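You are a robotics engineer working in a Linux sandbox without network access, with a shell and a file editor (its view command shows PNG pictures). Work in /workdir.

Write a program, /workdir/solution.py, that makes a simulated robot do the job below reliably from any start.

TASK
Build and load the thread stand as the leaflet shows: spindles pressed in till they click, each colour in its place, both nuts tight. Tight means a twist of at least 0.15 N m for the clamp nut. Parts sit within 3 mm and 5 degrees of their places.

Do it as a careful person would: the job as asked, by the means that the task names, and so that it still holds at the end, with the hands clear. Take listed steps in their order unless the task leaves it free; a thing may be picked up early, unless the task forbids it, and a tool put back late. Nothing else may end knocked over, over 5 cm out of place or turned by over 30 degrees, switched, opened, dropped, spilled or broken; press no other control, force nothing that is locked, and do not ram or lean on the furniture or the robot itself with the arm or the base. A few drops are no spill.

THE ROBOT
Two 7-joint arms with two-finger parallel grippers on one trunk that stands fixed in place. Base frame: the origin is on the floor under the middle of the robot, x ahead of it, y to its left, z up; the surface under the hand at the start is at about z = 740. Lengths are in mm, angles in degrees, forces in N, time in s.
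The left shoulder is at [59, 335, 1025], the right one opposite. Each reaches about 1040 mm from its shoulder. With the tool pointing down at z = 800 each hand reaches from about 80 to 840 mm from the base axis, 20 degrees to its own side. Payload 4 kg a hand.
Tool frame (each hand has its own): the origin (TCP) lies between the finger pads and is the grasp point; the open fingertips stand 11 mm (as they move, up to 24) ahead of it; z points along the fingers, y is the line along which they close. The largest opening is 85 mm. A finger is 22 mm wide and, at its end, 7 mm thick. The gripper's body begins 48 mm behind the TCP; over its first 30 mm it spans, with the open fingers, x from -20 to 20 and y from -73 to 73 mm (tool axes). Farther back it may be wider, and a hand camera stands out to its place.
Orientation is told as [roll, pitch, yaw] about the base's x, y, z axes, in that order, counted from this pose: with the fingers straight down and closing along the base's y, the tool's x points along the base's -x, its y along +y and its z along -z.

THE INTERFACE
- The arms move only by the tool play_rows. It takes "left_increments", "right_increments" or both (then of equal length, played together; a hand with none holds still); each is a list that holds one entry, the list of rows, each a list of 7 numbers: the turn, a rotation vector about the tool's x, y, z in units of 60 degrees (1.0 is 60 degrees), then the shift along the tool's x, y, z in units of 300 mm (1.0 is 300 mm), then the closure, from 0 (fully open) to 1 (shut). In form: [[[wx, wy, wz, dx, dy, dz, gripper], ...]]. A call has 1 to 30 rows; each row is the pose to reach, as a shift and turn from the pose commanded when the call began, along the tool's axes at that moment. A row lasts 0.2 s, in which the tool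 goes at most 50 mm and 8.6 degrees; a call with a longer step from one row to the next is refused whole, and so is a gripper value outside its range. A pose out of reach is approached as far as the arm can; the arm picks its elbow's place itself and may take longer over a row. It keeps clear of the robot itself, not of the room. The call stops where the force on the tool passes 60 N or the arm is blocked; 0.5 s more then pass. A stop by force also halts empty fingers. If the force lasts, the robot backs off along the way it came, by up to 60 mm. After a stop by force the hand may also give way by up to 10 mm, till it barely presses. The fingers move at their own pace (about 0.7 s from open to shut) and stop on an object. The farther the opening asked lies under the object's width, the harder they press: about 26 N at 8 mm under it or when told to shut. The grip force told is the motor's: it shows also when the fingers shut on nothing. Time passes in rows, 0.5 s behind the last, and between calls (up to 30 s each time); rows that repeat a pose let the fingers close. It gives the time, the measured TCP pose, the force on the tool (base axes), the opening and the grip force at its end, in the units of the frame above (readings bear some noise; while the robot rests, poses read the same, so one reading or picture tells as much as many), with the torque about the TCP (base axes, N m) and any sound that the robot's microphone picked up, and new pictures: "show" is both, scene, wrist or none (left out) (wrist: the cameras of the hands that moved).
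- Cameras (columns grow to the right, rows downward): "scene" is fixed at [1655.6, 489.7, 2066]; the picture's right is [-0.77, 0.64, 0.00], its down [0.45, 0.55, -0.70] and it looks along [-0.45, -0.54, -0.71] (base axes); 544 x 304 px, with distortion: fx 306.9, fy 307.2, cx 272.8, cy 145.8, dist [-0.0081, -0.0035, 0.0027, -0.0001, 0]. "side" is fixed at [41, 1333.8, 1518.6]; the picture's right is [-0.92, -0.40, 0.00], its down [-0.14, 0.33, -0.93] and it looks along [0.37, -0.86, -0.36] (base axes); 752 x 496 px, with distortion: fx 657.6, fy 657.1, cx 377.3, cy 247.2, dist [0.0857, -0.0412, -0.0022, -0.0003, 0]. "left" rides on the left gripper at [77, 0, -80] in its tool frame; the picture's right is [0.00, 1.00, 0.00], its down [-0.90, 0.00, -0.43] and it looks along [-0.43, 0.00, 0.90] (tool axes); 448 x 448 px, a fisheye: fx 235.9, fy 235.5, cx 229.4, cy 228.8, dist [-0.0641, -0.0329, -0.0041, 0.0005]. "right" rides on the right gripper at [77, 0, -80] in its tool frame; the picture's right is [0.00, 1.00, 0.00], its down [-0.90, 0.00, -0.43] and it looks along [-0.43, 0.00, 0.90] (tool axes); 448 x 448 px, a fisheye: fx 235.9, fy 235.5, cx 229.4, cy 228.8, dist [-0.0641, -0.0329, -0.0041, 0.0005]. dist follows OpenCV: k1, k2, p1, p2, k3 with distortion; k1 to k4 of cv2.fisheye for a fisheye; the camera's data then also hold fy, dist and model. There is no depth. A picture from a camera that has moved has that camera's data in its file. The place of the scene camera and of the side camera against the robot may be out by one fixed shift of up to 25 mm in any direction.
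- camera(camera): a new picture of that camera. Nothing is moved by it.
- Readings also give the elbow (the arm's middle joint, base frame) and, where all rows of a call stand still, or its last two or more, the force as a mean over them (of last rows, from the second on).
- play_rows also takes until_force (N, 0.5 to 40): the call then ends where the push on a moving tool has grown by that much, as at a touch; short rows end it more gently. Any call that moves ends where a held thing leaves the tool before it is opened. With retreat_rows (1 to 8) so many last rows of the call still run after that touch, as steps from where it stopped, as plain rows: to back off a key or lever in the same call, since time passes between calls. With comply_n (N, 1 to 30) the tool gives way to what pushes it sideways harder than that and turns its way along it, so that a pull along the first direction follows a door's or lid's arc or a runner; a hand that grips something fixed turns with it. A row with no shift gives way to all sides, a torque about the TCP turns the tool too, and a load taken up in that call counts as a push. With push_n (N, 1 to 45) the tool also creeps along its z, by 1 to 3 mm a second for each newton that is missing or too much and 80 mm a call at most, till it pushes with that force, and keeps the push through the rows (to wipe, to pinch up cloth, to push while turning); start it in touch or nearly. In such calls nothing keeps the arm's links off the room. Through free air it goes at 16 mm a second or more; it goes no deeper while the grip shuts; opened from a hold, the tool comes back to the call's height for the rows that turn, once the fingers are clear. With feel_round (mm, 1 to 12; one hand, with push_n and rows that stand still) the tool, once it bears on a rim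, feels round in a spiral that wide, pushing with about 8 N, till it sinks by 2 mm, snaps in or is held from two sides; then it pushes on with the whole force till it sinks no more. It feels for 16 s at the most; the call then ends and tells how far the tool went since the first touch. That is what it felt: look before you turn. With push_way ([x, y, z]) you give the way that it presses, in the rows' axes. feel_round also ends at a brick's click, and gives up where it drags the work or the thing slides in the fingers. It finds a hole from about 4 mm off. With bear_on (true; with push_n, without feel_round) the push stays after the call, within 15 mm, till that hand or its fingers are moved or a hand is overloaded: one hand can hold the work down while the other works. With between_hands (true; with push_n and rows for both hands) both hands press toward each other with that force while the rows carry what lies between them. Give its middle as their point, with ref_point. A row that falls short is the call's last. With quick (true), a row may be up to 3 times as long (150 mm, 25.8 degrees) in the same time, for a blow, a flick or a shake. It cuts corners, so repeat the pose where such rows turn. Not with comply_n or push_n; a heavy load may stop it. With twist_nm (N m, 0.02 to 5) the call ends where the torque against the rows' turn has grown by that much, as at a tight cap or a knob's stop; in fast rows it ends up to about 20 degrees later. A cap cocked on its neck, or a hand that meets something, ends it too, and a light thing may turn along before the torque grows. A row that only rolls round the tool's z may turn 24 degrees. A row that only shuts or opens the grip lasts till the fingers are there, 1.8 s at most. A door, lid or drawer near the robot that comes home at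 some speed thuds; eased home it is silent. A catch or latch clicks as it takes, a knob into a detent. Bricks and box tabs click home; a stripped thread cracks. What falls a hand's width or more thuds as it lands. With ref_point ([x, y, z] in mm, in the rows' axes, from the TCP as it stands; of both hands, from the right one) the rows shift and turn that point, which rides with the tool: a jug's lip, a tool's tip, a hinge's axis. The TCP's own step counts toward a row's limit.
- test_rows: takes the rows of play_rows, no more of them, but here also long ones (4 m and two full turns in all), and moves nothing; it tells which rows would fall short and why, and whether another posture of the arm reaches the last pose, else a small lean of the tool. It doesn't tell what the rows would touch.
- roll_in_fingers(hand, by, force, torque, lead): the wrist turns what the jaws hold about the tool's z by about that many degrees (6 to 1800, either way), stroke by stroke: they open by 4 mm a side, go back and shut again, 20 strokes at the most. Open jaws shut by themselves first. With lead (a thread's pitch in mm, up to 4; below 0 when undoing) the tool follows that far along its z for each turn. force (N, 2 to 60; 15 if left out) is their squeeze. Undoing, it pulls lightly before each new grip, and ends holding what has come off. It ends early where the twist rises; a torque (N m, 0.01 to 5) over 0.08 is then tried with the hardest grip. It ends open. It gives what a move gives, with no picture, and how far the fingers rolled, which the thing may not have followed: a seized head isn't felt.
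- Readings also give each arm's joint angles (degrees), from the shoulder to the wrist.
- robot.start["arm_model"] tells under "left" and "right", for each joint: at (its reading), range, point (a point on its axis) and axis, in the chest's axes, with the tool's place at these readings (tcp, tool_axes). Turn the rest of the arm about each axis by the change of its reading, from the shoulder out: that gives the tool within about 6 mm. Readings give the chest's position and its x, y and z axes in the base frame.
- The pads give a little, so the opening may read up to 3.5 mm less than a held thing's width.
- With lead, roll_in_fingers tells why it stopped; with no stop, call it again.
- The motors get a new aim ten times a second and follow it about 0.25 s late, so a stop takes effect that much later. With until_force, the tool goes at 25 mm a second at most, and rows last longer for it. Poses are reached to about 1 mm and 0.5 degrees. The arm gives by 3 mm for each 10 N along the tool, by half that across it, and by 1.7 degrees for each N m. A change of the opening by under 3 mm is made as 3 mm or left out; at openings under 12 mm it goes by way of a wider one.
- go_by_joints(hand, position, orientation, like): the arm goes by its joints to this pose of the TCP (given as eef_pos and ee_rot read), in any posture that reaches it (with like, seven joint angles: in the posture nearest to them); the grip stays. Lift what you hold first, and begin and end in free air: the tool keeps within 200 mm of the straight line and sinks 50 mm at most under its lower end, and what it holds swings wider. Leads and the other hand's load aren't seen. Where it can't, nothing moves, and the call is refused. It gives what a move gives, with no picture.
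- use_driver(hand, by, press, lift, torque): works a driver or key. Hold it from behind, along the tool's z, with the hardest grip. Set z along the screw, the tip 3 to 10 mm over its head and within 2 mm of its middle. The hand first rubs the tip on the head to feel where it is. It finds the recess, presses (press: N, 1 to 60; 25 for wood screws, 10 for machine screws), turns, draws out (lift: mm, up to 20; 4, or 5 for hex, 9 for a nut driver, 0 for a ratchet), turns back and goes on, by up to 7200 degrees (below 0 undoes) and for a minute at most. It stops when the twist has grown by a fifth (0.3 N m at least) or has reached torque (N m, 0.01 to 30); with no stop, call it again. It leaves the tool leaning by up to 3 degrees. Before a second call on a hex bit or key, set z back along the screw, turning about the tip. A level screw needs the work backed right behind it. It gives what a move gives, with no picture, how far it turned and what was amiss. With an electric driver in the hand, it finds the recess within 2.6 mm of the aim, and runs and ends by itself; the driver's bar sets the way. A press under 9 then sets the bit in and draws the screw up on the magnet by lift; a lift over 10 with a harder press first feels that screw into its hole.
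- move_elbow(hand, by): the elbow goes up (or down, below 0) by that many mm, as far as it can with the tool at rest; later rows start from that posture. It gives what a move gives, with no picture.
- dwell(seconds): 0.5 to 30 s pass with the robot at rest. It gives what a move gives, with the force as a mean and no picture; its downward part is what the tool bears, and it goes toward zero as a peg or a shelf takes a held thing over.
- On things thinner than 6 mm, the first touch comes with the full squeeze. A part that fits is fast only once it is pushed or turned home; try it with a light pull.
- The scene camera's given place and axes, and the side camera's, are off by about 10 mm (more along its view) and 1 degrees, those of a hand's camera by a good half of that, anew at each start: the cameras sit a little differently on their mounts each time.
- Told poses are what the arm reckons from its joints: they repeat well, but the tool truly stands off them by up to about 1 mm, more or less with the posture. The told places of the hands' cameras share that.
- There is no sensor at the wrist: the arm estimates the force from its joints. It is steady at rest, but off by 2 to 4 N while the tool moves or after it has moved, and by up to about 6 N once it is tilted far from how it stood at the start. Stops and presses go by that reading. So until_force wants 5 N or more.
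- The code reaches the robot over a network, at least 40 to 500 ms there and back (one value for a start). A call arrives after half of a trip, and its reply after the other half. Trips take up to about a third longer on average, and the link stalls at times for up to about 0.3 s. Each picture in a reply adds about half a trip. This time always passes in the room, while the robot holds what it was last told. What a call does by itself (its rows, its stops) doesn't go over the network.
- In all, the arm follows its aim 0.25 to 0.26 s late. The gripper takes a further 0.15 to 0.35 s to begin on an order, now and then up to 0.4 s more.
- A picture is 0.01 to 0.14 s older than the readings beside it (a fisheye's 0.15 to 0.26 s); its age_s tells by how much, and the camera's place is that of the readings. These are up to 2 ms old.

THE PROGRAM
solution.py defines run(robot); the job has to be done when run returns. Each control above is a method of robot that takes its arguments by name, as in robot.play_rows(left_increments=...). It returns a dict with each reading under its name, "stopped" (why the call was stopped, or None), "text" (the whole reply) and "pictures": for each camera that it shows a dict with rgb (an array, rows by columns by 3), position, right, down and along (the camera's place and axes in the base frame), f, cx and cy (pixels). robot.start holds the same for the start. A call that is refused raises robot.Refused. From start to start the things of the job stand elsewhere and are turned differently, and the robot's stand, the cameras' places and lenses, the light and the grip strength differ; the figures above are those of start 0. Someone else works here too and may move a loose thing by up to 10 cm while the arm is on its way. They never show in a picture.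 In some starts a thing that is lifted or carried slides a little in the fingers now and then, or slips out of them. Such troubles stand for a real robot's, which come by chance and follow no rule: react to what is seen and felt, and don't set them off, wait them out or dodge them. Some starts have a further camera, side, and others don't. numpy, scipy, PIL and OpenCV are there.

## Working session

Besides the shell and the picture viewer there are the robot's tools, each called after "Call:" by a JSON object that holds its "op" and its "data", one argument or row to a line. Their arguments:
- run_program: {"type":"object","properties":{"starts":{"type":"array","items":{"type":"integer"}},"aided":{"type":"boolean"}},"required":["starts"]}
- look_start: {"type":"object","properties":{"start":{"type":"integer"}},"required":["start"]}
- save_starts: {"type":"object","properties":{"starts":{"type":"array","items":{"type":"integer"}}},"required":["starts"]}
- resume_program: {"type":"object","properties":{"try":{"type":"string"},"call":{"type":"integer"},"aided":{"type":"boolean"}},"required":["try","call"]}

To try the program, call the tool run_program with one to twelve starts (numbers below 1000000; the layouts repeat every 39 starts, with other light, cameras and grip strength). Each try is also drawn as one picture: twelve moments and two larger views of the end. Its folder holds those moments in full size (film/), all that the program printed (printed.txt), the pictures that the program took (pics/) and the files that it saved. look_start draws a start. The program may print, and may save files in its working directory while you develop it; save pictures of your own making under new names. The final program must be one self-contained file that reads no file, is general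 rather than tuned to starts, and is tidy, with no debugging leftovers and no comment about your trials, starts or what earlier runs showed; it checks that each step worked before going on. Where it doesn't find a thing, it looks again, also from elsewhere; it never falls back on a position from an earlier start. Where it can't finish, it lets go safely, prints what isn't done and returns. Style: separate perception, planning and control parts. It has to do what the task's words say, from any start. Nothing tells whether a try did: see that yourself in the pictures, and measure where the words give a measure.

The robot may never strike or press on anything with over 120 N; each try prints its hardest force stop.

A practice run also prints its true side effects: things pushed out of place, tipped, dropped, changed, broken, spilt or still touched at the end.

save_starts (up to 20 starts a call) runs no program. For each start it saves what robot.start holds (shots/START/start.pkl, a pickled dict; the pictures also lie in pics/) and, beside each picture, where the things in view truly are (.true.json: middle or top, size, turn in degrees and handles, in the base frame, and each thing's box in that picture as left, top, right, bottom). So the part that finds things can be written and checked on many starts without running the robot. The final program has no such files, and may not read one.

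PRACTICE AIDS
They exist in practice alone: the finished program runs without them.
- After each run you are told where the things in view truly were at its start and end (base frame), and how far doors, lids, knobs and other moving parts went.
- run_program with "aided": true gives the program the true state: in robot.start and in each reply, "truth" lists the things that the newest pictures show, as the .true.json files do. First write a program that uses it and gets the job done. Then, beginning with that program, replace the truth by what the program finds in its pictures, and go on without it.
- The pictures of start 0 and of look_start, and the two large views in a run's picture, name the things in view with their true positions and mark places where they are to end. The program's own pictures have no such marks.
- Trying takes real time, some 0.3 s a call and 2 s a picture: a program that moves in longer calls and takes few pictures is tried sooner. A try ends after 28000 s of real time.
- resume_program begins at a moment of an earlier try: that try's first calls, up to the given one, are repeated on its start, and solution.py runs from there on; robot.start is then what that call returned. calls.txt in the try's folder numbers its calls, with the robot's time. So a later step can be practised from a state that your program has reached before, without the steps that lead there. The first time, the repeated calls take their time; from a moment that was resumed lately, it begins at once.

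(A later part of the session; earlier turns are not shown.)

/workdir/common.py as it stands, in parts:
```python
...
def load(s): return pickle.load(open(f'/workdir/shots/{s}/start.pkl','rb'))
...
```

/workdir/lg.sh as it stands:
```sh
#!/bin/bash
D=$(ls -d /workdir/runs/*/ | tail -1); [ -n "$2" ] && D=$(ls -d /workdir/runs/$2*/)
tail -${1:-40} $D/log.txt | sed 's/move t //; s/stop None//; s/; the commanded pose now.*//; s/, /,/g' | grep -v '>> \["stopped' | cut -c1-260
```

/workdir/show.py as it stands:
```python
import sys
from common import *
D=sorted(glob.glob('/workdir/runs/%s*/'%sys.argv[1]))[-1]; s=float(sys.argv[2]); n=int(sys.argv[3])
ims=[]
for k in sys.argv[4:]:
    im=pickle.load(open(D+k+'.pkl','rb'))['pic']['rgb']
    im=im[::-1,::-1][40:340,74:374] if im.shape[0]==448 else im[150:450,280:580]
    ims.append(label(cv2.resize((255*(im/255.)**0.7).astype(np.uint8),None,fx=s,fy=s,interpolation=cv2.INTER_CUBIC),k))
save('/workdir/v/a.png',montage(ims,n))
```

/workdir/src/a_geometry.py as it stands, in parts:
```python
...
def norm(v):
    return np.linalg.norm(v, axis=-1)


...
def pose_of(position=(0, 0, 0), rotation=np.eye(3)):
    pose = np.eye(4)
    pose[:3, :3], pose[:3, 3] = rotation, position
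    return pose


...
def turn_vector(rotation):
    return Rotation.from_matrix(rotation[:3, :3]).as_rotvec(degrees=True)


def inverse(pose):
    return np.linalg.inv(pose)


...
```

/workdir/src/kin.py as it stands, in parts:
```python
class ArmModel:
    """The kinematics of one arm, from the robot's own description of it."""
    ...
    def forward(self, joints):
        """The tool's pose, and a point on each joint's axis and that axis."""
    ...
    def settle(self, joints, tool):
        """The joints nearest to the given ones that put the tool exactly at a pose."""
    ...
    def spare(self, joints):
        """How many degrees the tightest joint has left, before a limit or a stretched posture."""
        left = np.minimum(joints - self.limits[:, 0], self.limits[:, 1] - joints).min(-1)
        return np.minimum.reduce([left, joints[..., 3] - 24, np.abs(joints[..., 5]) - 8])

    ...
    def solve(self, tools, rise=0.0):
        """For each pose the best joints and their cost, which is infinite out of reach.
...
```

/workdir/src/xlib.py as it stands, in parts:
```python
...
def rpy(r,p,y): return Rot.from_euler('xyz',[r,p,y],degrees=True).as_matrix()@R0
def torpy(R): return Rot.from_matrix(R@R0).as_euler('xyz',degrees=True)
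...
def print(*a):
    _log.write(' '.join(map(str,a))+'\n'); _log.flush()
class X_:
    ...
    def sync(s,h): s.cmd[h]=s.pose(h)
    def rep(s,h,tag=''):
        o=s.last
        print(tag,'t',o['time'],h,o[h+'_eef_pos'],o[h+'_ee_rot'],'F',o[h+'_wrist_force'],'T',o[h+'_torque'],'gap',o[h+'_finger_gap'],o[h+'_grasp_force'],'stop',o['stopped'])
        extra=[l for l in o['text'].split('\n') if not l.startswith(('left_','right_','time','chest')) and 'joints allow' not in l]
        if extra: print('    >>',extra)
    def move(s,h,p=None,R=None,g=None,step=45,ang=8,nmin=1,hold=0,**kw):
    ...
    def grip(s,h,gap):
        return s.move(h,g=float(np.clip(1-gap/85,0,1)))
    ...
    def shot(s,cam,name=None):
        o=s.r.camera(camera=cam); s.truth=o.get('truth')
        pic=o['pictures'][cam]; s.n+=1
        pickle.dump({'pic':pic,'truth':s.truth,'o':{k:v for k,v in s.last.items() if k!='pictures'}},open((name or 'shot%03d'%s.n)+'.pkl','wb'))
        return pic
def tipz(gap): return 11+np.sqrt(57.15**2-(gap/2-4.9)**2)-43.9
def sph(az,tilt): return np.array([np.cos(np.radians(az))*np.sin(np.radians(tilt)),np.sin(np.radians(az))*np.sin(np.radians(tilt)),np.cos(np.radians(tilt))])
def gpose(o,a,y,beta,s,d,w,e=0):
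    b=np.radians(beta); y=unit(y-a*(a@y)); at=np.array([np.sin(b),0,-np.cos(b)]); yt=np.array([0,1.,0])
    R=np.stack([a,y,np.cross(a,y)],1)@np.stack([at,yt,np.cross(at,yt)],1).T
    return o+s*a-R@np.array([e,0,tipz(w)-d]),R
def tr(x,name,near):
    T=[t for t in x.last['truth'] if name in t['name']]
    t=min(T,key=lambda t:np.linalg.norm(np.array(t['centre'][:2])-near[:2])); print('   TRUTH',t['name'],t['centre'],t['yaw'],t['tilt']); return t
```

View /workdir/v/a.png

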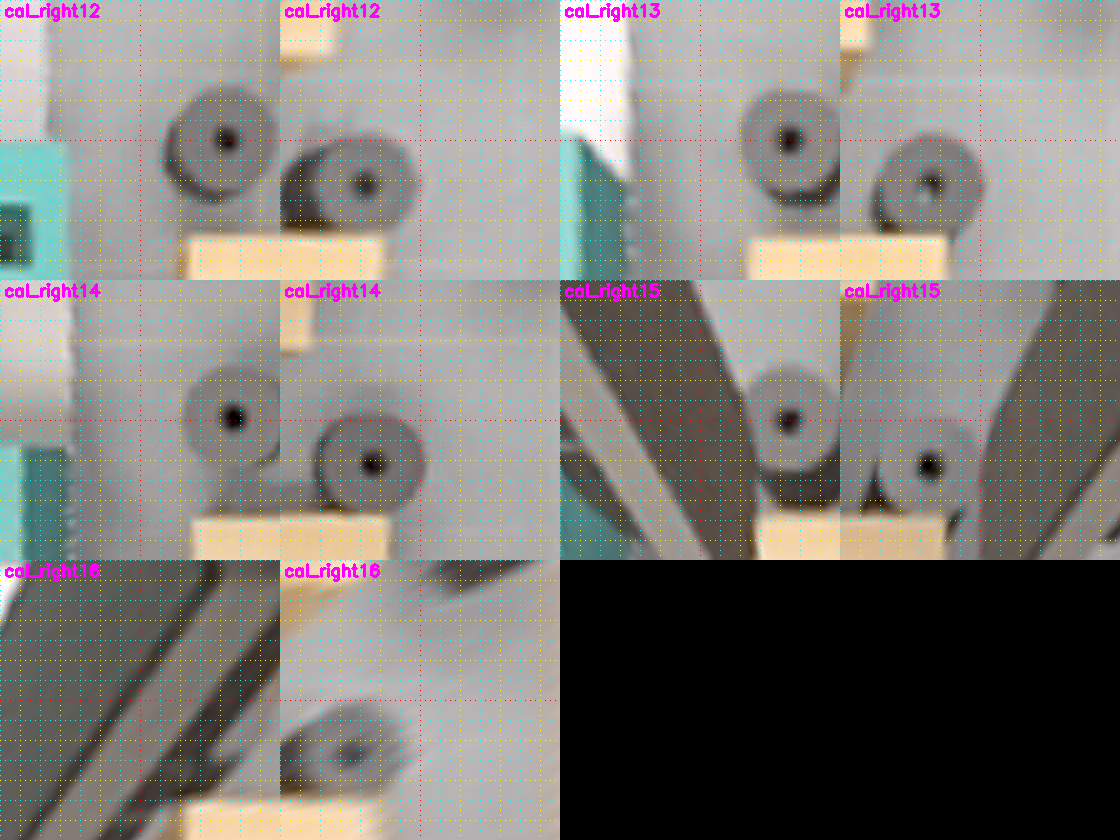

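```bash
cd /workdir; cat > src/xj.py <<'EOF'
def J(x,h,p,R,rise=0,**kw):
    """joint-linear transit played by rows"""
    A=ArmModel(x.r.start,h); T=pose_of(p,R); q,c=A.solve(T[None],rise); q=A.settle(q[0],T); q0=np.array(x.last[h+'_joint angles']); t0=x.last['time']
    T0=pose_of(*x.cmd[h]); q0=A.settle(q0,T0)
    n=400; P=[A.forward(q0+(q-q0)*i/n)[0] for i in range(n+1)]
    low=min(p_[2,3] for p_ in P); zmin=min(T0[2,3],T[2,3])
    for i,p_ in enumerate(P): p_[2,3]=max(p_[2,3],zmin)
    K=[P[0]]
    for a,b in zip(P[:-1],P[1:]):
        if norm(b[:3,3]-K[-1][:3,3])>45 or norm(turn_vector(inverse(K[-1])@b))>8: K.append(a)
    K=K[1:]+[T]
    s=q0; sp=99
    for k in K: s=A.settle(s,k); sp=min(sp,A.spare(s))
    print('   J cost',c,'dq',np.abs(q-q0).max().round(),'low',round(low),'spare',round(sp),'drift',(s-q).round(0),'n',len(K))
    while K:
        pc,Rc=x.cmd[h]; Q,K=K[:30],K[30:]
        rows=[list(map(float,np.r_[turn_vector(Rc.T@k[:3,:3])/60,Rc.T@(k[:3,3]-pc)/300,x.g[h]])) for k in Q]
        x.last=x.r.play_rows(**{h+'_increments':[rows]}); x.cmd[h]=(Q[-1][:3,3],Q[-1][:3,:3])
        if x.last['stopped'] or 'out of reach' in x.last['text']: x.sync(h); break
    x.rep(h,'transit'); print('     dt',round(x.last['time']-t0,1),'err',(np.array(x.last[h+'_joint angles'])-s).round(1))
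EOF
cat > src/e5.py <<'EOF'
def run(robot):
    x=X_(robot); h='right'; Z=np.array([0,0,1.]); x.g[h]=1
    print(robot.start.keys())
    if 'arm_model' not in robot.start: robot.start['arm_model']=pickle.load(open('/workdir/shots/0/start.pkl','rb'))['arm_model']
    o=np.array([545,7,768.]); p,R=gpose(o,Z,sph(-30,90),64,23,9,12.5,e=-2); print(p,torpy(R))
    J(x,h,p+[0,0,90],R); x.shot(h,'s5a'); x.move(h,p+[0,0,20]); x.shot(h,'s5'); tr(x,'spindle',o)
EOF
cat src/a_geometry.py src/kin.py src/xlib.py src/xj.py src/e5.py > solution.py
```

```text
(no output)
```

Call:
{"op": "resume_program", "data": {
  "try": "007_start0",
  "call": 17,
  "aided": true
}}

```text
start 0: the program ran to its end; ended at 56 s after 5 calls; force stops 0; side effects: ts pin1 is still touched; picture: runs/008_start0/film.png
truly, at the start (base frame, mm): red mini cone middle [403.0, 362.0, 786.0], turned -179.0 degrees; yellow mini cone middle [591.0, 358.0, 786.0], turned 175.0 degrees; blue mini cone middle [491.0, 198.0, 786.0], turned 175.0 degrees; green mini cone middle [473.0, 259.0, 786.0], turned 80.0 degrees; white mini cone middle [333.0, 278.0, 786.0], turned -94.0 degrees; purple mini cone middle [492.0, 126.0, 786.0], turned -38.0 degrees; square post middle [570.0, -295.0, 836.0], turned -90.0 degrees; square post middle [570.0, -375.0, 836.0], turned -90.0 degrees; thread guide bar middle [352.0, -65.0, 766.0], turned -90.0 degrees; spare bobbin middle [308.0, 127.0, 758.0], turned 171.0 degrees; cone spindle middle [649.0, -348.0, 764.0], turned 177.0 degrees; cone spindle middle [345.0, -250.0, 764.0], turned -154.0 degrees; cone spindle middle [599.0, -458.0, 764.0], turned 101.0 degrees; cone spindle middle [624.0, -197.0, 764.0], turned -68.0 degrees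; cone spindle middle [375.0, -459.0, 764.0], turned 28.0 degrees; cone spindle middle [296.0, -393.0, 758.0], turned 98.0 degrees
truly, at the end (base frame, mm): red mini cone middle [403.0, 362.0, 786.0], turned -179.0 degrees; yellow mini cone middle [591.0, 358.0, 786.0], turned 175.0 degrees; blue mini cone middle [491.0, 198.0, 786.0], turned 175.0 degrees; green mini cone middle [473.0, 259.0, 786.0], turned 80.0 degrees; white mini cone middle [333.0, 278.0, 786.0], turned -94.0 degrees; purple mini cone middle [492.0, 126.0, 786.0], turned -38.0 degrees; square post middle [570.0, -295.0, 836.0], turned -90.0 degrees; square post middle [570.0, -375.0, 836.0], turned -90.0 degrees; thread guide bar middle [352.0, -65.0, 766.0], turned -90.0 degrees; spare bobbin middle [308.0, 127.0, 758.0], turned 171.0 degrees; cone spindle middle [649.0, -348.0, 764.0], turned 177.0 degrees; cone spindle middle [548.0, 11.0, 810.0], turned 149.0 degrees; cone spindle middle [599.0, -458.0, 764.0], turned 101.0 degrees; cone spindle middle [624.0, -197.0, 764.0], turned -68.0 degrees; cone spindle middle [375.0, -459.0, 764.0], turned 28.0 degrees; cone spindle middle [296.0, -393.0, 758.0], turned 98.0 degrees
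```

```bash
cd /workdir; ./lg.sh; python3 show.py 0 2 2 s5a s5
```

```text
dict_keys(['stopped','text','time','left_eef_pos','left_ee_rot','left_wrist_force','left_torque','left_finger_gap','left_grasp_force','left_joint angles','left_elbow','right_eef_pos','right_ee_rot','right_wrist_force','right_torque','right_finger_gap','right_g
[538.59223313  -4.09857779 799.47575733] [   0.   64. -120.]
   J cost [0.66813434] dq 216.0 low 889 spare 11 drift [ 2. -1.  3.  0.  2.  2. -4.] n 49
transit t 54.6 right [537.8,-4.0,890.5] [0.0,64.3,-120.2] F [-1.4,1.7,-2.4] T [0.39,-0.3,-0.14] gap 12.9 25.1 
     dt 11.0 err [-1.8  1.2 -2.9  0.2 -2.6 -0.9  3.7]
55.7 right [539.0,-3.8,820.2] [0.3,64.4,-119.8] F [-1.0,2.0,-2.6] T [0.34,-0.3,-0.16] gap 12.9 25.1 
   TRUTH cone spindle [549.0,11.0,810.0] 149.0 1
```

View /workdir/v/a.png

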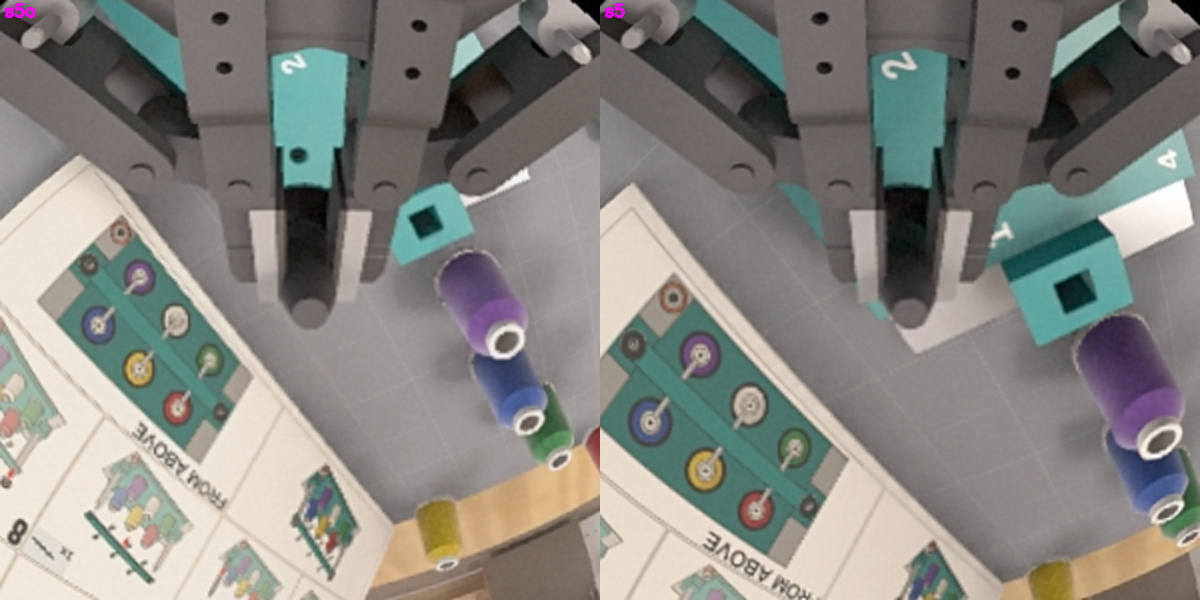

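```bash
cd /workdir; cat runs/008_start0/calls.txt; cat > src/e5.py <<'EOF'
def run(robot):
    x=X_(robot); h='right'; Z=np.array([0,0,1.]); x.g[h]=1
    o=np.array([545,7,768.]); p,R=x.cmd[h]
    x.move(h,p+[-3.6,-3.8,-8]); t=tr(x,'spindle',o)
    p=x.cmd[h][0]
    for dz in (3,5,7,9,11,13,15,17,19,21,23):
        x.move(h,p-[0,0,dz],hold=2); tr(x,'spindle',o)
        if x.last[h+'_wrist_force'][2]>35: break
    x.shot(h,'s6'); x.grip(h,30); x.move(h,p+[0,0,50]); x.shot(h,'s7'); tr(x,'spindle',o)
EOF
cat src/a_geometry.py src/kin.py src/xlib.py src/xj.py src/e5.py > solution.py
```

```text
1 4.9 s go_by_joints
2 6.5 s play_rows
3 10.6 s go_by_joints
4 12.1 s play_rows
5 13.3 s play_rows
6 14.2 s play_rows
7 24.2 s go_by_joints
8 25.9 s play_rows
9 27.1 s play_rows
10 28.0 s play_rows
11 32.3 s go_by_joints
12 33.7 s play_rows
13 33.7 s camera
14 36.1 s play_rows
15 37.0 s play_rows
16 37.1 s camera
17 43.6 s go_by_joints
18 50.3 s play_rows
19 54.6 s play_rows
20 54.7 s camera
21 55.7 s play_rows
22 55.9 s camera
```

Call:
{"op": "resume_program", "data": {
  "try": "008_start0",
  "call": 21,
  "aided": true
}}

```text
start 0: the program ran to its end; ended at 72 s after 16 calls; force stops 0; side effects: none; picture: runs/009_start0/film.png
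truly, at the start (base frame, mm): red mini cone middle [403.0, 362.0, 786.0], turned -179.0 degrees; yellow mini cone middle [591.0, 358.0, 786.0], turned 175.0 degrees; blue mini cone middle [491.0, 198.0, 786.0], turned 175.0 degrees; green mini cone middle [473.0, 259.0, 786.0], turned 80.0 degrees; white mini cone middle [333.0, 278.0, 786.0], turned -94.0 degrees; purple mini cone middle [492.0, 126.0, 786.0], turned -38.0 degrees; square post middle [570.0, -295.0, 836.0], turned -90.0 degrees; square post middle [570.0, -375.0, 836.0], turned -90.0 degrees; thread guide bar middle [352.0, -65.0, 766.0], turned -90.0 degrees; spare bobbin middle [308.0, 127.0, 758.0], turned 171.0 degrees; cone spindle middle [649.0, -348.0, 764.0], turned 177.0 degrees; cone spindle middle [345.0, -250.0, 764.0], turned -154.0 degrees; cone spindle middle [599.0, -458.0, 764.0], turned 101.0 degrees; cone spindle middle [624.0, -197.0, 764.0], turned -68.0 degrees; cone spindle middle [375.0, -459.0, 764.0], turned 28.0 degrees; cone spindle middle [296.0, -393.0, 758.0], turned 98.0 degrees
truly, at the end (base frame, mm): red mini cone middle [403.0, 362.0, 786.0], turned -179.0 degrees; yellow mini cone middle [591.0, 358.0, 786.0], turned 175.0 degrees; blue mini cone middle [491.0, 198.0, 786.0], turned 175.0 degrees; green mini cone middle [473.0, 259.0, 786.0], turned 80.0 degrees; white mini cone middle [333.0, 278.0, 786.0], turned -94.0 degrees; purple mini cone middle [492.0, 126.0, 786.0], turned -38.0 degrees; square post middle [570.0, -295.0, 836.0], turned -90.0 degrees; square post middle [570.0, -375.0, 836.0], turned -90.0 degrees; thread guide bar middle [352.0, -65.0, 766.0], turned -90.0 degrees; spare bobbin middle [308.0, 127.0, 758.0], turned 171.0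 degrees; cone spindle middle [649.0, -348.0, 764.0], turned 177.0 degrees; cone spindle middle [545.0, 7.0, 789.0], turned 149.0 degrees; cone spindle middle [599.0, -458.0, 764.0], turned 101.0 degrees; cone spindle middle [624.0, -197.0, 764.0], turned -68.0 degrees; cone spindle middle [375.0, -459.0, 764.0], turned 28.0 degrees; cone spindle middle [296.0, -393.0, 758.0], turned 98.0 degrees
```

```bash
cd /workdir; ./lg.sh 60; python3 show.py 0 2 2 s6 s7
```

```text
56.6 right [534.5,-7.0,812.4] [0.2,64.2,-119.9] F [-0.5,1.2,-3.6] T [0.58,-0.31,-0.07] gap 12.9 25.3 
   TRUTH cone spindle [544.0,8.0,802.0] 149.0 1
57.7 right [534.8,-7.0,809.6] [0.3,64.2,-119.9] F [-1.0,0.8,-3.7] T [0.53,-0.35,-0.07] gap 12.9 25.7 
   TRUTH cone spindle [544.0,8.0,799.0] 149.0 1
58.9 right [534.8,-7.2,807.7] [0.3,64.2,-119.8] F [-0.5,1.3,-1.8] T [0.33,-0.28,-0.1] gap 12.9 25.1 
   TRUTH cone spindle [544.0,7.0,797.0] 149.0 1
60.0 right [534.8,-7.4,805.3] [0.2,64.2,-119.9] F [-0.3,1.1,-2.6] T [0.33,-0.28,0.03] gap 12.9 25.2 
   TRUTH cone spindle [545.0,7.0,795.0] 149.0 1
61.2 right [535.0,-7.4,803.3] [0.2,64.2,-119.9] F [-1.2,1.7,-2.9] T [0.3,-0.39,-0.02] gap 12.9 24.4 
   TRUTH cone spindle [545.0,7.0,793.0] 149.0 1
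62.4 right [535.0,-7.5,801.4] [0.2,64.2,-119.9] F [-1.2,1.6,-3.3] T [0.44,-0.39,-0.09] gap 12.9 25.2 
   TRUTH cone spindle [545.0,7.0,791.0] 149.0 1
63.5 right [535.3,-7.3,800.4] [0.4,64.3,-119.7] F [-1.1,1.0,-0.1] T [0.43,-0.31,-0.02] gap 12.9 25.3 
   TRUTH cone spindle [545.0,7.0,790.0] 149.0 1
64.7 right [535.4,-7.4,800.3] [0.5,64.4,-119.6] F [-2.0,0.3,2.8] T [0.42,-0.31,-0.04] gap 12.9 25.2 
   TRUTH cone spindle [545.0,7.0,790.0] 149.0 1
65.8 right [535.5,-7.4,800.1] [0.6,64.6,-119.5] F [-2.7,-0.6,6.1] T [0.46,-0.32,0.0] gap 12.9 24.6 
   TRUTH cone spindle [545.0,7.0,790.0] 149.0 1
67.0 right [535.5,-7.5,800.0] [0.7,64.7,-119.4] F [-3.9,-1.6,9.5] T [0.48,-0.3,0.0] gap 12.9 25.2 
   TRUTH cone spindle [545.0,7.0,790.0] 149.0 1
68.1 right [535.5,-7.5,799.9] [0.8,64.9,-119.3] F [-4.6,-2.3,12.5] T [0.48,-0.3,0.0] gap 12.9 24.4 
   TRUTH cone spindle [545.0,7.0,789.0] 149.0 1
69.2 right [535.4,-7.6,798.4] [1.0,65.3,-119.1] F [-4.6,-3.2,14.5] T [0.54,-0.33,0.09] gap 12.9 24.1 
    >> ['heard: snap']
   TRUTH cone spindle [545.0,7.0,789.0] 149.0 0
71.1 right [535.3,-7.6,798.4] [1.0,65.3,-119.0] F [-1.0,1.4,-2.3] T [0.37,-0.29,0.03] gap 29.6 0.2 
72.1 right [534.6,-7.0,862.2] [0.3,64.0,-119.8] F [0.0,1.5,-2.3] T [0.35,-0.18,-0.17] gap 29.6 0.2 
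   TRUTH cone spindle [545.0,7.0,789.0] 149.0 0
```

View /workdir/v/a.png

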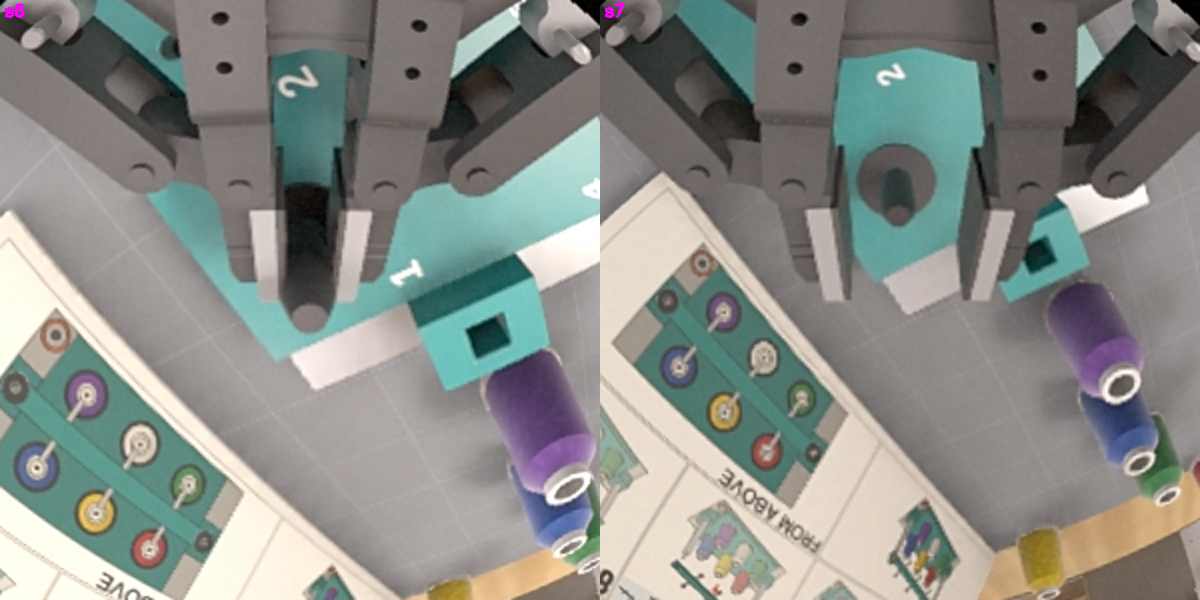

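```bash
cd /workdir; cat > src/e5.py <<'EOF'
def run(robot):
    x=X_(robot); h='right'; Z=np.array([0,0,1.]); x.g[h]=1
    o=np.array([545,7,768.]); p,R=x.cmd[h]
    x.move(h,p+[-3.6+1.5,-3.8+2.8,-8]); t=tr(x,'spindle',o)
    way=[float(v) for v in R.T@-Z]
    x.move(h,hold=4,push_n=25,push_way=way,feel_round=5); tr(x,'spindle',o)
    x.shot(h,'s6'); x.grip(h,30); x.move(h,p+[0,0,50]); tr(x,'spindle',o)
EOF
cat src/a_geometry.py src/kin.py src/xlib.py src/xj.py src/e5.py > solution.py
```

```text
(no output)
```

Call:
{"op": "resume_program", "data": {
  "try": "008_start0",
  "call": 21,
  "aided": true
}}

```text
start 0: the program ran to its end; ended at 66 s after 5 calls; force stops 0; side effects: none; picture: runs/010_start0/film.png
truly, at the start (base frame, mm): red mini cone middle [403.0, 362.0, 786.0], turned -179.0 degrees; yellow mini cone middle [591.0, 358.0, 786.0], turned 175.0 degrees; blue mini cone middle [491.0, 198.0, 786.0], turned 175.0 degrees; green mini cone middle [473.0, 259.0, 786.0], turned 80.0 degrees; white mini cone middle [333.0, 278.0, 786.0], turned -94.0 degrees; purple mini cone middle [492.0, 126.0, 786.0], turned -38.0 degrees; square post middle [570.0, -295.0, 836.0], turned -90.0 degrees; square post middle [570.0, -375.0, 836.0], turned -90.0 degrees; thread guide bar middle [352.0, -65.0, 766.0], turned -90.0 degrees; spare bobbin middle [308.0, 127.0, 758.0], turned 171.0 degrees; cone spindle middle [649.0, -348.0, 764.0], turned 177.0 degrees; cone spindle middle [345.0, -250.0, 764.0], turned -154.0 degrees; cone spindle middle [599.0, -458.0, 764.0], turned 101.0 degrees; cone spindle middle [624.0, -197.0, 764.0], turned -68.0 degrees; cone spindle middle [375.0, -459.0, 764.0], turned 28.0 degrees;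 cone spindle middle [296.0, -393.0, 758.0], turned 98.0 degrees
truly, at the end (base frame, mm): red mini cone middle [403.0, 362.0, 786.0], turned -179.0 degrees; yellow mini cone middle [591.0, 358.0, 786.0], turned 175.0 degrees; blue mini cone middle [491.0, 198.0, 786.0], turned 175.0 degrees; green mini cone middle [473.0, 259.0, 786.0], turned 80.0 degrees; white mini cone middle [333.0, 278.0, 786.0], turned -94.0 degrees; purple mini cone middle [492.0, 126.0, 786.0], turned -38.0 degrees; square post middle [570.0, -295.0, 836.0], turned -90.0 degrees; square post middle [570.0, -375.0, 836.0], turned -90.0 degrees; thread guide bar middle [352.0, -65.0, 766.0], turned -90.0 degrees; spare bobbin middle [308.0, 127.0, 758.0], turned 171.0 degrees; cone spindle middle [649.0, -348.0, 764.0], turned 177.0 degrees; cone spindle middle [545.0, 7.0, 789.0], turned 148.0 degrees; cone spindle middle [599.0, -458.0, 764.0], turned 101.0 degrees; cone spindle middle [624.0, -197.0, 764.0], turned -68.0 degrees; cone spindle middle [375.0, -459.0, 764.0], turned 28.0 degrees; cone spindle middle [296.0, -393.0, 758.0], turned 98.0 degrees
```

```bash
cd /workdir; cat runs/010*/log.txt
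```

```text
move t 56.6 right [535.8, -5.0, 811.6] [0.2, 64.2, -119.9] F [0.4, 1.7, -3.4] T [0.52, -0.28, 0.05] gap 12.9 25.3 stop None
   TRUTH cone spindle [546.0, 10.0, 801.0] 149.0 1
move t 63.6 right [535.2, -7.8, 797.7] [1.0, 66.5, -119.0] F [0.8, 1.9, -3.6] T [0.58, -0.32, -0.01] gap 12.9 25.1 stop stopped in row 5 (right hand): it sank and bears again, or is held from two sides; the commanded pose is now the measured one
    >> ['the right tool went since the first touch: [-1.1, -3.1, -12.3]', 'heard: snap', 'stopped in row 5 (right hand): it sank and bears again, or is held from two sides; the commanded pose is now the measured one']
   TRUTH cone spindle [545.0, 7.0, 789.0] 148.0 0
move t 64.9 right [535.1, -7.8, 797.7] [1.0, 66.5, -119.0] F [-0.1, 1.8, -3.5] T [0.52, -0.32, -0.03] gap 29.6 0.1 stop None
move t 66.0 right [538.6, -3.9, 870.2] [1.2, 66.6, -119.0] F [-0.1, 2.5, -2.2] T [0.26, -0.16, -0.38] gap 29.6 0.0 stop None
   TRUTH cone spindle [545.0, 7.0, 789.0] 148.0 0
```

```bash
cd /workdir; cat runs/010*/calls.txt | tail -3; cat > src/e6.py <<'EOF'
def down(x,h,p,force=8,step=3,**kw):
    return x.move(h,p,step=step,until_force=force,**kw)
def run(robot):
    x=X_(robot); Z=np.array([0,0,1.]); x.g['right']=0.65
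    if 'arm_model' not in robot.start: robot.start['arm_model']=pickle.load(open('/workdir/shots/0/start.pkl','rb'))['arm_model']
    h='right'; x.move(h,x.cmd[h][0]+[-50,-100,100]); J(x,h,[400,-350,1000],rpy(0,0,-90))
    h='left'
    # cone
    x.grip(h,60); J(x,h,[403,362,900],rpy(0,0,90)); x.move(h,[403,362,752+38+tipz(38)],step=20); x.grip(h,0); x.move(h,[403,362,920]); x.shot(h,'c0')
    J(x,h,[545,7,920],rpy(0,0,90)); x.shot(h,'c1'); tr(x,'red',[545,7])
    x.move(h,[545,7,774+38+tipz(38)+48]); x.shot(h,'c2'); tr(x,'red',[545,7])
    down(x,h,[545,7,774+38+tipz(38)-6],step=4); tr(x,'red',[545,7]); x.grip(h,50); x.move(h,[545,7,930]); x.shot(h,'c3'); tr(x,'red',[545,7])
    # bobbin
    x.grip(h,40); J(x,h,[308,127,860],rpy(0,0,0)); x.move(h,[308,127,754+tipz(21)],step=20); x.grip(h,0); x.move(h,[308,127,880]); x.shot(h,'b0')
    J(x,h,[449,-192.5,880],rpy(0,0,0)); x.shot(h,'b1'); x.move(h,[449,-192.5,780+tipz(21)]); x.shot(h,'b2'); tr(x,'bobbin',[449,-192])
    down(x,h,[449,-192.5,758+tipz(21)]); tr(x,'bobbin',[449,-192]); x.grip(h,32); x.move(h,[449,-192.5,880]); x.shot(h,'b3'); tr(x,'bobbin',[449,-192])
    J(x,h,[330,400,1050],rpy(0,0,90))
    h='right'
    for y0,y1 in ((-295,63),(-375,-193)):
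        x.grip(h,40); J(x,h,[570,y0,1000],rpy(0,0,-90)); x.move(h,[570,y0,905],step=20); x.grip(h,0); x.move(h,[570,y0,1020])
        J(x,h,[505,y1,1020],rpy(0,0,-90)); x.move(h,[505,y1,945]); tr(x,'post',[505,y1]); down(x,h,[505,y1,900],force=12); tr(x,'post',[505,y1]); x.grip(h,40); x.move(h,[505,y1,1000])
    x.grip(h,45); J(x,h,[352,-101,1000],rpy(0,0,-90)); x.move(h,[352,-101,850]); x.shot(h,'r0'); x.move(h,[352,-101,758+tipz(22)],step=20); x.grip(h,0); x.move(h,[352,-101,990]); x.shot(h,'r1')
    z=906-4+tipz(22)
    x.move(h,[505,-101,990]); x.move(h,[505,-101,z+25]); x.shot(h,'r2'); tr(x,'bar',[505,-65]); down(x,h,[505,-101,z-5]); tr(x,'bar',[505,-65]); x.grip(h,45); x.move(h,[505,-101,1000]); x.shot(h,'r3'); tr(x,'bar',[505,-65])
    x.grip(h,40); J(x,h,[524,-413,1000],rpy(0,0,-90)); x.move(h,[524,-413,850]); x.shot(h,'n0'); x.move(h,[524,-413,755+tipz(26)],step=20); x.grip(h,0); x.move(h,[524,-413,1000]); x.shot(h,'n1')
    x.move(h,[505,-193,1000]); z=925+3+tipz(26); x.move(h,[505,-193,z+8]); x.shot(h,'n2')
    down(x,h,[505,-193,z-12],force=6,step=2); x.shot(h,'n3')
    for k in range(4):
        x.last=robot.roll_in_fingers(hand=h,by=1800,lead=0.8,torque=0.25); x.sync(h); x.rep(h,'roll'); x.shot(h,'n%d'%(4+k))
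        if 'twist' in x.last['text'] and 'rose' in x.last['text']: break
EOF
cat src/a_geometry.py src/kin.py src/xlib.py src/xj.py src/e6.py > solution.py
```

```text
24 63.7 s camera
25 64.9 s play_rows
26 66.0 s play_rows
```

Call:
{"op": "resume_program", "data": {
  "try": "010_start0",
  "call": 26,
  "aided": true
}}

```text
start 0: the program ran to its end; ended at 193 s after 88 calls; force stops 0; side effects: ts post1 is still touched; picture: runs/011_start0/film.png
truly, at the start (base frame, mm): red mini cone middle [403.0, 362.0, 786.0], turned -179.0 degrees; yellow mini cone middle [591.0, 358.0, 786.0], turned 175.0 degrees; blue mini cone middle [491.0, 198.0, 786.0], turned 175.0 degrees; green mini cone middle [473.0, 259.0, 786.0], turned 80.0 degrees; white mini cone middle [333.0, 278.0, 786.0], turned -94.0 degrees; purple mini cone middle [492.0, 126.0, 786.0], turned -38.0 degrees; square post middle [570.0, -295.0, 836.0], turned -90.0 degrees; square post middle [570.0, -375.0, 836.0], turned -90.0 degrees; thread guide bar middle [352.0, -65.0, 766.0], turned -90.0 degrees; spare bobbin middle [308.0, 127.0, 758.0], turned 171.0 degrees; cone spindle middle [649.0, -348.0, 764.0], turned 177.0 degrees; cone spindle middle [345.0, -250.0, 764.0], turned -154.0 degrees; cone spindle middle [599.0, -458.0, 764.0], turned 101.0 degrees; cone spindle middle [624.0, -197.0, 764.0], turned -68.0 degrees; cone spindle middle [375.0, -459.0, 764.0], turned 28.0 degrees; cone spindle middle [296.0, -393.0, 758.0], turned 98.0 degrees
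truly, at the end (base frame, mm): red mini cone middle [545.0, 7.0, 808.0], turned -178.0 degrees; yellow mini cone middle [591.0, 358.0, 786.0], turned 175.0 degrees; blue mini cone middle [491.0, 198.0, 786.0], turned 175.0 degrees; green mini cone middle [473.0, 259.0, 786.0], turned 80.0 degrees; white mini cone middle [333.0, 278.0, 786.0], turned -94.0 degrees; purple mini cone middle [492.0, 126.0, 786.0], turned -38.0 degrees; square post middle [505.0, 63.0, 840.0], turned -90.0 degrees; square post middle [505.0, -193.0, 840.0], turned -90.0 degrees; thread guide bar middle [505.0, -65.0, 910.0], turned -90.0 degrees; spare bobbin middle [447.0, -193.0, 770.0], turned 178.0 degrees; cone spindle middle [649.0, -348.0, 764.0], turned 177.0 degrees; cone spindle middle [599.0, -458.0, 764.0], turned 101.0 degrees; cone spindle middle [624.0, -197.0, 764.0], turned -68.0 degrees; cone spindle middle [375.0, -459.0, 764.0], turned 28.0 degrees; cone spindle middle [296.0, -393.0, 758.0], turned 98.0 degrees; clamp nut middle [534.0, -253.0, 758.0], turned -174.0 degrees
```

```bash
cd /workdir; ./lg.sh 200
```

```text
68.1 right [489.1,-103.6,970.7] [1.3,66.7,-118.8] F [-0.2,1.2,-2.1] T [0.28,-0.06,-0.34] gap 29.6 0.0 
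   J cost [0.] dq 237.0 low 970 spare 11 drift [-11.  12. -24.  -0.  14.   5. -17.] n 52
transit t 80.5 right [400.5,-350.7,999.2] [0.2,0.3,-89.9] F [0.7,0.5,-1.1] T [-0.01,0.2,-0.21] gap 29.6 0.0 
     dt 12.4 err [-0.6  0.7 -0.8  0.1  0.5 -0.2 -0.3]
81.9 left [329.9,480.1,1100.1] [-0.1,0.3,90.1] F [0.2,1.1,-0.9] T [-0.21,-0.12,0.18] gap 60.5 0.1 
   J cost [0.] dq 70.0 low 900 spare 29 drift [-12.   6. -18.  -0.  12.   4. -12.] n 6
transit t 83.8 left [402.7,362.5,900.1] [0.1,-0.3,90.0] F [-0.7,1.2,1.5] T [-0.16,0.01,-0.08] gap 60.5 0.0 
     dt 1.9 err [ 0.3 -0.1  0.3  0.   0.1  0.1 -0.2]
85.3 left [402.4,361.6,812.6] [0.1,-0.2,90.0] F [-1.0,0.8,-0.3] T [0.05,-0.03,-0.24] gap 60.5 0.0 
87.2 left [402.8,361.8,813.0] [0.1,0.0,90.0] F [0.2,2.4,-0.6] T [-0.25,-0.18,-0.04] gap 38.4 26.1 
88.3 left [402.9,361.6,919.9] [0.0,0.0,90.0] F [1.3,1.6,-1.2] T [-0.27,0.16,-0.08] gap 38.4 25.9 
   J cost [0.] dq 75.0 low 920 spare 37 drift [-11.   6. -27.  -1.  21.   5. -13.] n 10
transit t 91.2 left [545.4,6.6,920.1] [0.2,0.1,90.1] F [-0.1,2.7,0.0] T [-0.29,-0.02,-0.06] gap 38.4 25.3 
     dt 2.9 err [ 0.2 -0.1  0.6 -0.2 -0.7 -0.1  0.3]
   TRUTH red mini cone [546.0,7.0,893.0] -178.0 0
92.0 left [545.7,6.8,883.4] [0.1,0.1,90.2] F [-0.7,0.2,-0.2] T [-0.03,-0.21,-0.03] gap 38.4 26.1 
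   TRUTH red mini cone [546.0,7.0,856.0] -178.0 0
95.6 left [544.6,7.2,835.1] [0.1,0.1,90.2] F [-2.3,1.5,2.3] T [-0.09,-0.35,0.1] gap 38.4 25.6 stop stopped in row 14 (left hand): the force on the tool changed by as much as was asked
   TRUTH red mini cone [545.0,7.0,808.0] -178.0 0
96.8 left [544.6,7.2,835.1] [0.2,0.1,90.2] F [-2.2,1.4,2.0] T [-0.1,-0.35,0.1] gap 50.3 0.1 
97.9 left [545.6,7.3,930.1] [0.1,0.2,90.2] F [-0.9,1.0,-1.7] T [-0.08,-0.34,-0.07] gap 50.3 0.0 
   TRUTH red mini cone [545.0,7.0,808.0] -178.0 0
99.2 left [545.7,7.0,930.2] [0.1,0.1,90.2] F [-1.1,1.0,-1.2] T [-0.1,-0.28,-0.05] gap 40.5 0.1 
   J cost [0.] dq 82.0 low 860 spare 21 drift [-20.  17. -36.  -1.  27.  15. -30.] n 12
transit t 102.2 left [308.6,127.5,859.8] [0.0,-0.2,-0.1] F [0.9,1.4,-1.4] T [-0.1,-0.19,0.06] gap 40.5 0.2 
     dt 3.0 err [-0.2  0.6 -0.8  0.1  0.8  0.7 -0.7]
103.8 left [308.3,127.3,777.5] [0.2,-0.1,-0.1] F [-0.7,2.6,0.3] T [-0.38,-0.13,-0.02] gap 40.5 0.2 
105.1 left [308.2,127.3,777.6] [0.1,-0.1,-0.1] F [-1.3,2.8,0.0] T [-0.44,-0.18,-0.03] gap 20.7 26.3 
106.2 left [308.3,128.0,880.0] [0.2,-0.1,-0.1] F [-1.2,1.9,-1.3] T [-0.24,-0.28,-0.25] gap 20.7 25.9 
   J cost [0.] dq 74.0 low 863 spare 23 drift [-11.   9. -42.  -1.  37.   9. -15.] n 9
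transit t 108.9 left [448.7,-192.5,879.3] [0.2,-0.1,-0.1] F [0.7,1.3,-0.8] T [-0.12,-0.02,-0.22] gap 20.7 25.6 
     dt 2.7 err [ 0.3 -0.2  0.9  0.1 -0.7 -0.3  0.2]
110.0 left [449.6,-192.4,803.9] [0.1,-0.2,-0.1] F [-0.8,0.2,0.1] T [-0.12,-0.1,-0.25] gap 20.7 26.0 
   TRUTH spare bobbin [449.0,-192.0,785.0] 172.0 1
112.0 left [448.0,-192.8,793.4] [0.2,-0.1,-0.1] F [-0.4,0.4,1.2] T [0.19,0.05,-0.04] gap 20.7 25.7 stop stopped in row 7 (left hand): the force on the tool changed by as much as was asked
   TRUTH spare bobbin [448.0,-193.0,775.0] 172.0 1
113.2 left [448.9,-192.4,793.3] [0.2,-0.1,-0.1] F [-0.1,1.0,-0.2] T [-0.14,-0.2,-0.07] gap 31.6 0.1 
114.1 left [449.9,-191.9,880.2] [0.1,0.0,-0.1] F [0.0,1.5,-0.3] T [-0.27,-0.16,0.0] gap 31.6 0.1 
   TRUTH spare bobbin [447.0,-193.0,770.0] 178.0 0
   J cost [0.] dq 150.0 low 880 spare 25 drift [ 7.  4.  2. -0.  4.  1. -6.] n 19
transit t 118.7 left [331.4,401.1,1048.5] [-0.1,0.3,90.2] F [0.3,0.6,-0.4] T [0.03,-0.2,0.0] gap 31.6 0.1 
     dt 4.6 err [ 3.7  2.8  0.8  0.1  2.6  0.4 -3.8]
119.8 right [400.2,-350.3,999.7] [0.2,0.3,-90.0] F [0.2,0.0,-0.6] T [0.06,0.02,-0.19] gap 39.4 0.1 
   J cost [0.] dq 58.0 low 992 spare 32 drift [-17.  12. -40.  -1.  25.   9. -19.] n 4
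transit t 122.0 right [570.5,-295.7,1000.3] [0.1,0.1,-89.9] F [-0.2,0.1,-1.6] T [0.03,-0.07,-0.04] gap 39.4 0.0 
     dt 2.2 err [-0.3  0.  -0.4 -0.   0.2 -0.   0.1]
123.6 right [569.6,-295.3,905.4] [0.0,0.1,-89.8] F [0.0,0.8,-0.7] T [0.03,-0.06,-0.05] gap 39.4 0.0 
125.7 right [570.5,-295.2,905.8] [0.0,0.0,-89.9] F [-0.1,0.4,-1.9] T [-0.09,0.0,-0.11] gap 13.9 25.7 
127.0 right [570.1,-295.2,1020.9] [0.1,0.1,-89.8] F [-0.4,0.3,-3.0] T [0.26,-0.26,0.0] gap 13.9 25.0 
   J cost [0.] dq 61.0 low 1005 spare 21 drift [-12.   8. -38.  -1.  28.   6. -13.] n 9
transit t 129.6 right [505.0,62.9,1021.8] [0.1,0.1,-90.3] F [-0.3,0.0,-1.4] T [0.16,-0.09,0.18] gap 13.9 25.6 
     dt 2.6 err [ 0.1 -0.4  0.6  0.1 -0.6 -0.2 -0. ]
130.5 right [505.8,62.5,947.3] [0.2,0.2,-90.3] F [0.5,-0.6,-0.6] T [0.15,-0.2,0.07] gap 13.9 26.2 
   TRUTH square post [506.0,64.0,878.0] -90.0 0
134.1 right [505.7,62.8,909.6] [0.2,0.3,-89.8] F [-1.3,-2.9,7.6] T [-0.01,0.13,0.03] gap 13.9 25.8 
   TRUTH square post [505.0,64.0,840.0] -90.0 0
135.9 right [505.6,62.8,909.7] [0.2,0.3,-89.8] F [0.7,-0.4,-2.7] T [0.07,-0.04,0.01] gap 40.5 0.1 
137.2 right [505.3,63.2,1002.9] [0.3,0.3,-89.8] F [0.0,1.0,-1.9] T [-0.07,-0.11,-0.2] gap 40.5 0.1 
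137.9 right [505.3,62.9,1002.3] [0.2,0.3,-89.8] F [0.1,0.9,-2.0] T [-0.07,-0.1,-0.21] gap 40.5 0.1 
   J cost [0.] dq 57.0 low 999 spare 26 drift [-17.  11. -38.  -1.  24.   8. -18.] n 11
transit t 140.9 right [570.5,-375.8,1000.2] [0.0,0.3,-89.8] F [0.1,0.8,-0.7] T [0.15,0.12,-0.22] gap 40.5 0.0 
     dt 3.0 err [-0.6  0.8 -1.7 -0.1  1.1  0.6 -0.4]
142.5 right [570.6,-374.9,905.1] [0.0,0.2,-89.8] F [0.1,-0.3,-1.8] T [0.17,0.02,0.06] gap 40.5 0.1 
143.8 right [570.5,-375.2,905.1] [0.0,0.2,-89.8] F [0.0,-0.4,-1.9] T [0.18,0.04,0.06] gap 13.9 25.5 
145.0 right [570.9,-375.7,1020.5] [0.2,0.3,-89.9] F [0.3,0.1,-1.9] T [0.07,0.02,-0.14] gap 13.9 25.8 
   J cost [0.] dq 35.0 low 1012 spare 29 drift [-17.  11. -36.  -1.  20.   7. -17.] n 5
transit t 146.6 right [505.0,-193.0,1020.8] [0.1,0.2,-89.7] F [0.4,0.0,-2.6] T [0.19,-0.12,-0.08] gap 13.9 26.1 
     dt 1.6 err [-0.2 -0.2 -0.   0.1 -0.3 -0.2  0.6]
147.6 right [505.9,-193.0,945.3] [0.1,0.3,-89.7] F [0.5,-0.1,-2.1] T [0.19,-0.01,-0.13] gap 13.9 26.4 
   TRUTH square post [506.0,-193.0,877.0] -90.0 0
151.3 right [505.9,-192.8,908.9] [0.0,0.2,-89.7] F [-1.0,0.7,-0.1] T [-0.07,-0.22,0.04] gap 13.9 25.6 stop stopped in row 15 (right hand): the force on the tool changed by as much as was asked
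   TRUTH square post [505.0,-193.0,840.0] -90.0 0
152.7 right [505.9,-192.8,908.9] [0.0,0.2,-89.7] F [-0.8,1.1,-1.0] T [-0.02,-0.25,0.05] gap 40.5 0.0 
153.8 right [504.3,-193.2,1000.7] [0.2,0.4,-90.3] F [-0.9,-0.1,-2.2] T [0.19,-0.19,-0.26] gap 40.5 0.1 
154.8 right [504.4,-193.1,1000.5] [0.2,0.3,-90.2] F [-1.5,-0.2,-1.3] T [0.2,-0.3,-0.25] gap 45.2 0.0 
   J cost [0.] dq 21.0 low 1000 spare 39 drift [-13.   8. -22.  -0.  11.   4. -12.] n 4
transit t 156.2 right [351.3,-100.9,999.7] [0.5,0.0,-90.3] F [-1.3,0.0,-0.9] T [0.34,-0.2,-0.1] gap 45.2 0.1 
     dt 1.4 err [-0.1 -0.3 -0.2  0.5  0.3 -0.5 -0.7]
157.6 right [352.4,-99.9,849.4] [0.1,0.1,-90.3] F [0.2,0.5,-1.4] T [0.0,-0.08,-0.05] gap 45.2 0.1 
159.0 right [352.6,-99.9,781.1] [0.1,0.1,-90.2] F [-0.9,-0.8,-0.6] T [0.37,-0.2,0.16] gap 45.2 0.1 
160.9 right [352.4,-100.4,781.2] [0.2,0.1,-90.1] F [-1.6,-0.9,0.6] T [0.19,-0.08,0.15] gap 22.1 25.5 
162.4 right [352.1,-101.6,989.9] [0.2,0.0,-90.3] F [-0.1,-0.1,-4.0] T [0.09,0.06,-0.27] gap 22.1 25.9 
163.9 right [504.9,-101.2,989.9] [0.2,-0.1,-90.3] F [-0.6,-0.1,-2.8] T [0.14,-0.1,-0.1] gap 22.1 25.4 
164.6 right [505.5,-101.2,950.6] [0.3,-0.1,-90.2] F [0.6,0.1,-2.9] T [0.17,-0.01,0.04] gap 22.1 26.2 
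   TRUTH thread guide bar [505.0,-65.0,935.0] -90.0 0
167.2 right [505.5,-100.6,925.2] [0.4,0.1,-90.3] F [-1.0,-0.6,3.3] T [-0.16,-0.16,0.04] gap 22.1 25.6 
   TRUTH thread guide bar [505.0,-65.0,910.0] -90.0 0
169.0 right [505.5,-100.5,925.2] [0.2,0.1,-90.3] F [-0.5,-1.0,-1.1] T [-0.03,-0.2,0.04] gap 45.2 0.0 
170.1 right [505.2,-101.5,1000.4] [0.3,0.1,-90.2] F [0.1,-0.4,-1.8] T [0.07,-0.03,-0.1] gap 45.2 0.0 
   TRUTH thread guide bar [505.0,-65.0,910.0] -90.0 0
171.4 right [505.2,-101.4,1000.3] [0.3,0.1,-90.2] F [0.3,-0.4,-2.0] T [0.06,0.02,-0.09] gap 40.1 0.1 
   J cost [0.] dq 53.0 low 993 spare 34 drift [-18.  11. -36.  -1.  21.   7. -18.] n 8
transit t 173.8 right [522.7,-414.1,999.6] [-0.1,0.2,-90.2] F [0.2,0.8,-1.8] T [0.28,0.16,-0.05] gap 40.1 0.1 
     dt 2.4 err [-0.6  0.5 -1.1  0.2  0.6  0.2 -0.6]
175.1 right [522.5,-413.1,849.4] [0.1,0.2,-90.2] F [0.3,-0.5,-1.1] T [0.11,-0.06,0.06] gap 40.1 0.1 
176.6 right [524.0,-413.5,787.6] [0.0,0.2,-90.2] F [-1.9,0.3,17.1] T [-0.05,0.58,0.1] gap 41.5 4.0 
178.3 right [519.1,-412.8,788.1] [-0.2,-0.1,-90.0] F [-12.7,0.1,21.8] T [-0.03,0.09,0.12] gap 0.0 15.5 
179.3 right [523.0,-413.9,867.4] [0.5,-0.1,-90.2] F [-0.3,0.2,-2.0] T [-0.07,0.03,-0.02] gap 0.0 21.2 stop stopped in row 3 (right hand): the held thing left the tool; the commanded pose is now the measured one
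    >> ['stopped in row 3 (right hand): the held thing left the tool; the commanded pose is now the measured one']
181.1 right [505.0,-192.5,1000.5] [0.3,-0.2,-90.2] F [1.0,-0.1,-0.4] T [0.09,-0.09,-0.05] gap 0.0 21.4 
181.9 right [505.1,-192.4,960.1] [0.2,-0.1,-90.2] F [-0.5,0.3,-1.7] T [0.13,-0.21,-0.18] gap 0.0 20.5 
184.2 right [505.5,-192.5,948.1] [0.3,0.0,-90.1] F [0.6,0.4,0.1] T [0.1,-0.02,0.0] gap 0.0 16.0 stop stopped in row 8 (right hand): the force on the tool changed by as much as was asked
roll t 186.3 right [505.5,-192.6,948.1] [0.3,0.0,-90.1] F [0.6,0.5,-0.4] T [0.09,-0.01,-0.01] gap 0.0 21.1 stop the jaws are shut,and hold nothing
    >> ['fingers rolled: 0.0','strokes: 0','stopped: the jaws are shut,and hold nothing']
roll t 188.5 right [505.5,-192.6,948.1] [0.3,0.0,-90.1] F [0.6,0.5,-0.4] T [0.1,0.0,-0.01] gap 0.0 21.0 stop the jaws are shut,and hold nothing
    >> ['fingers rolled: 0.0','strokes: 0','stopped: the jaws are shut,and hold nothing']
roll t 190.6 right [505.5,-192.6,948.1] [0.3,0.0,-90.1] F [0.6,0.5,-0.3] T [0.08,0.0,-0.01] gap 0.0 21.6 stop the jaws are shut,and hold nothing
    >> ['fingers rolled: 0.0','strokes: 0','stopped: the jaws are shut,and hold nothing']
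roll t 192.8 right [505.5,-192.6,948.1] [0.3,0.0,-90.1] F [0.6,0.5,-0.4] T [0.09,-0.01,-0.02] gap 0.0 21.0 stop the jaws are shut,and hold nothing
    >> ['fingers rolled: 0.0','strokes: 0','stopped: the jaws are shut,and hold nothing']
```

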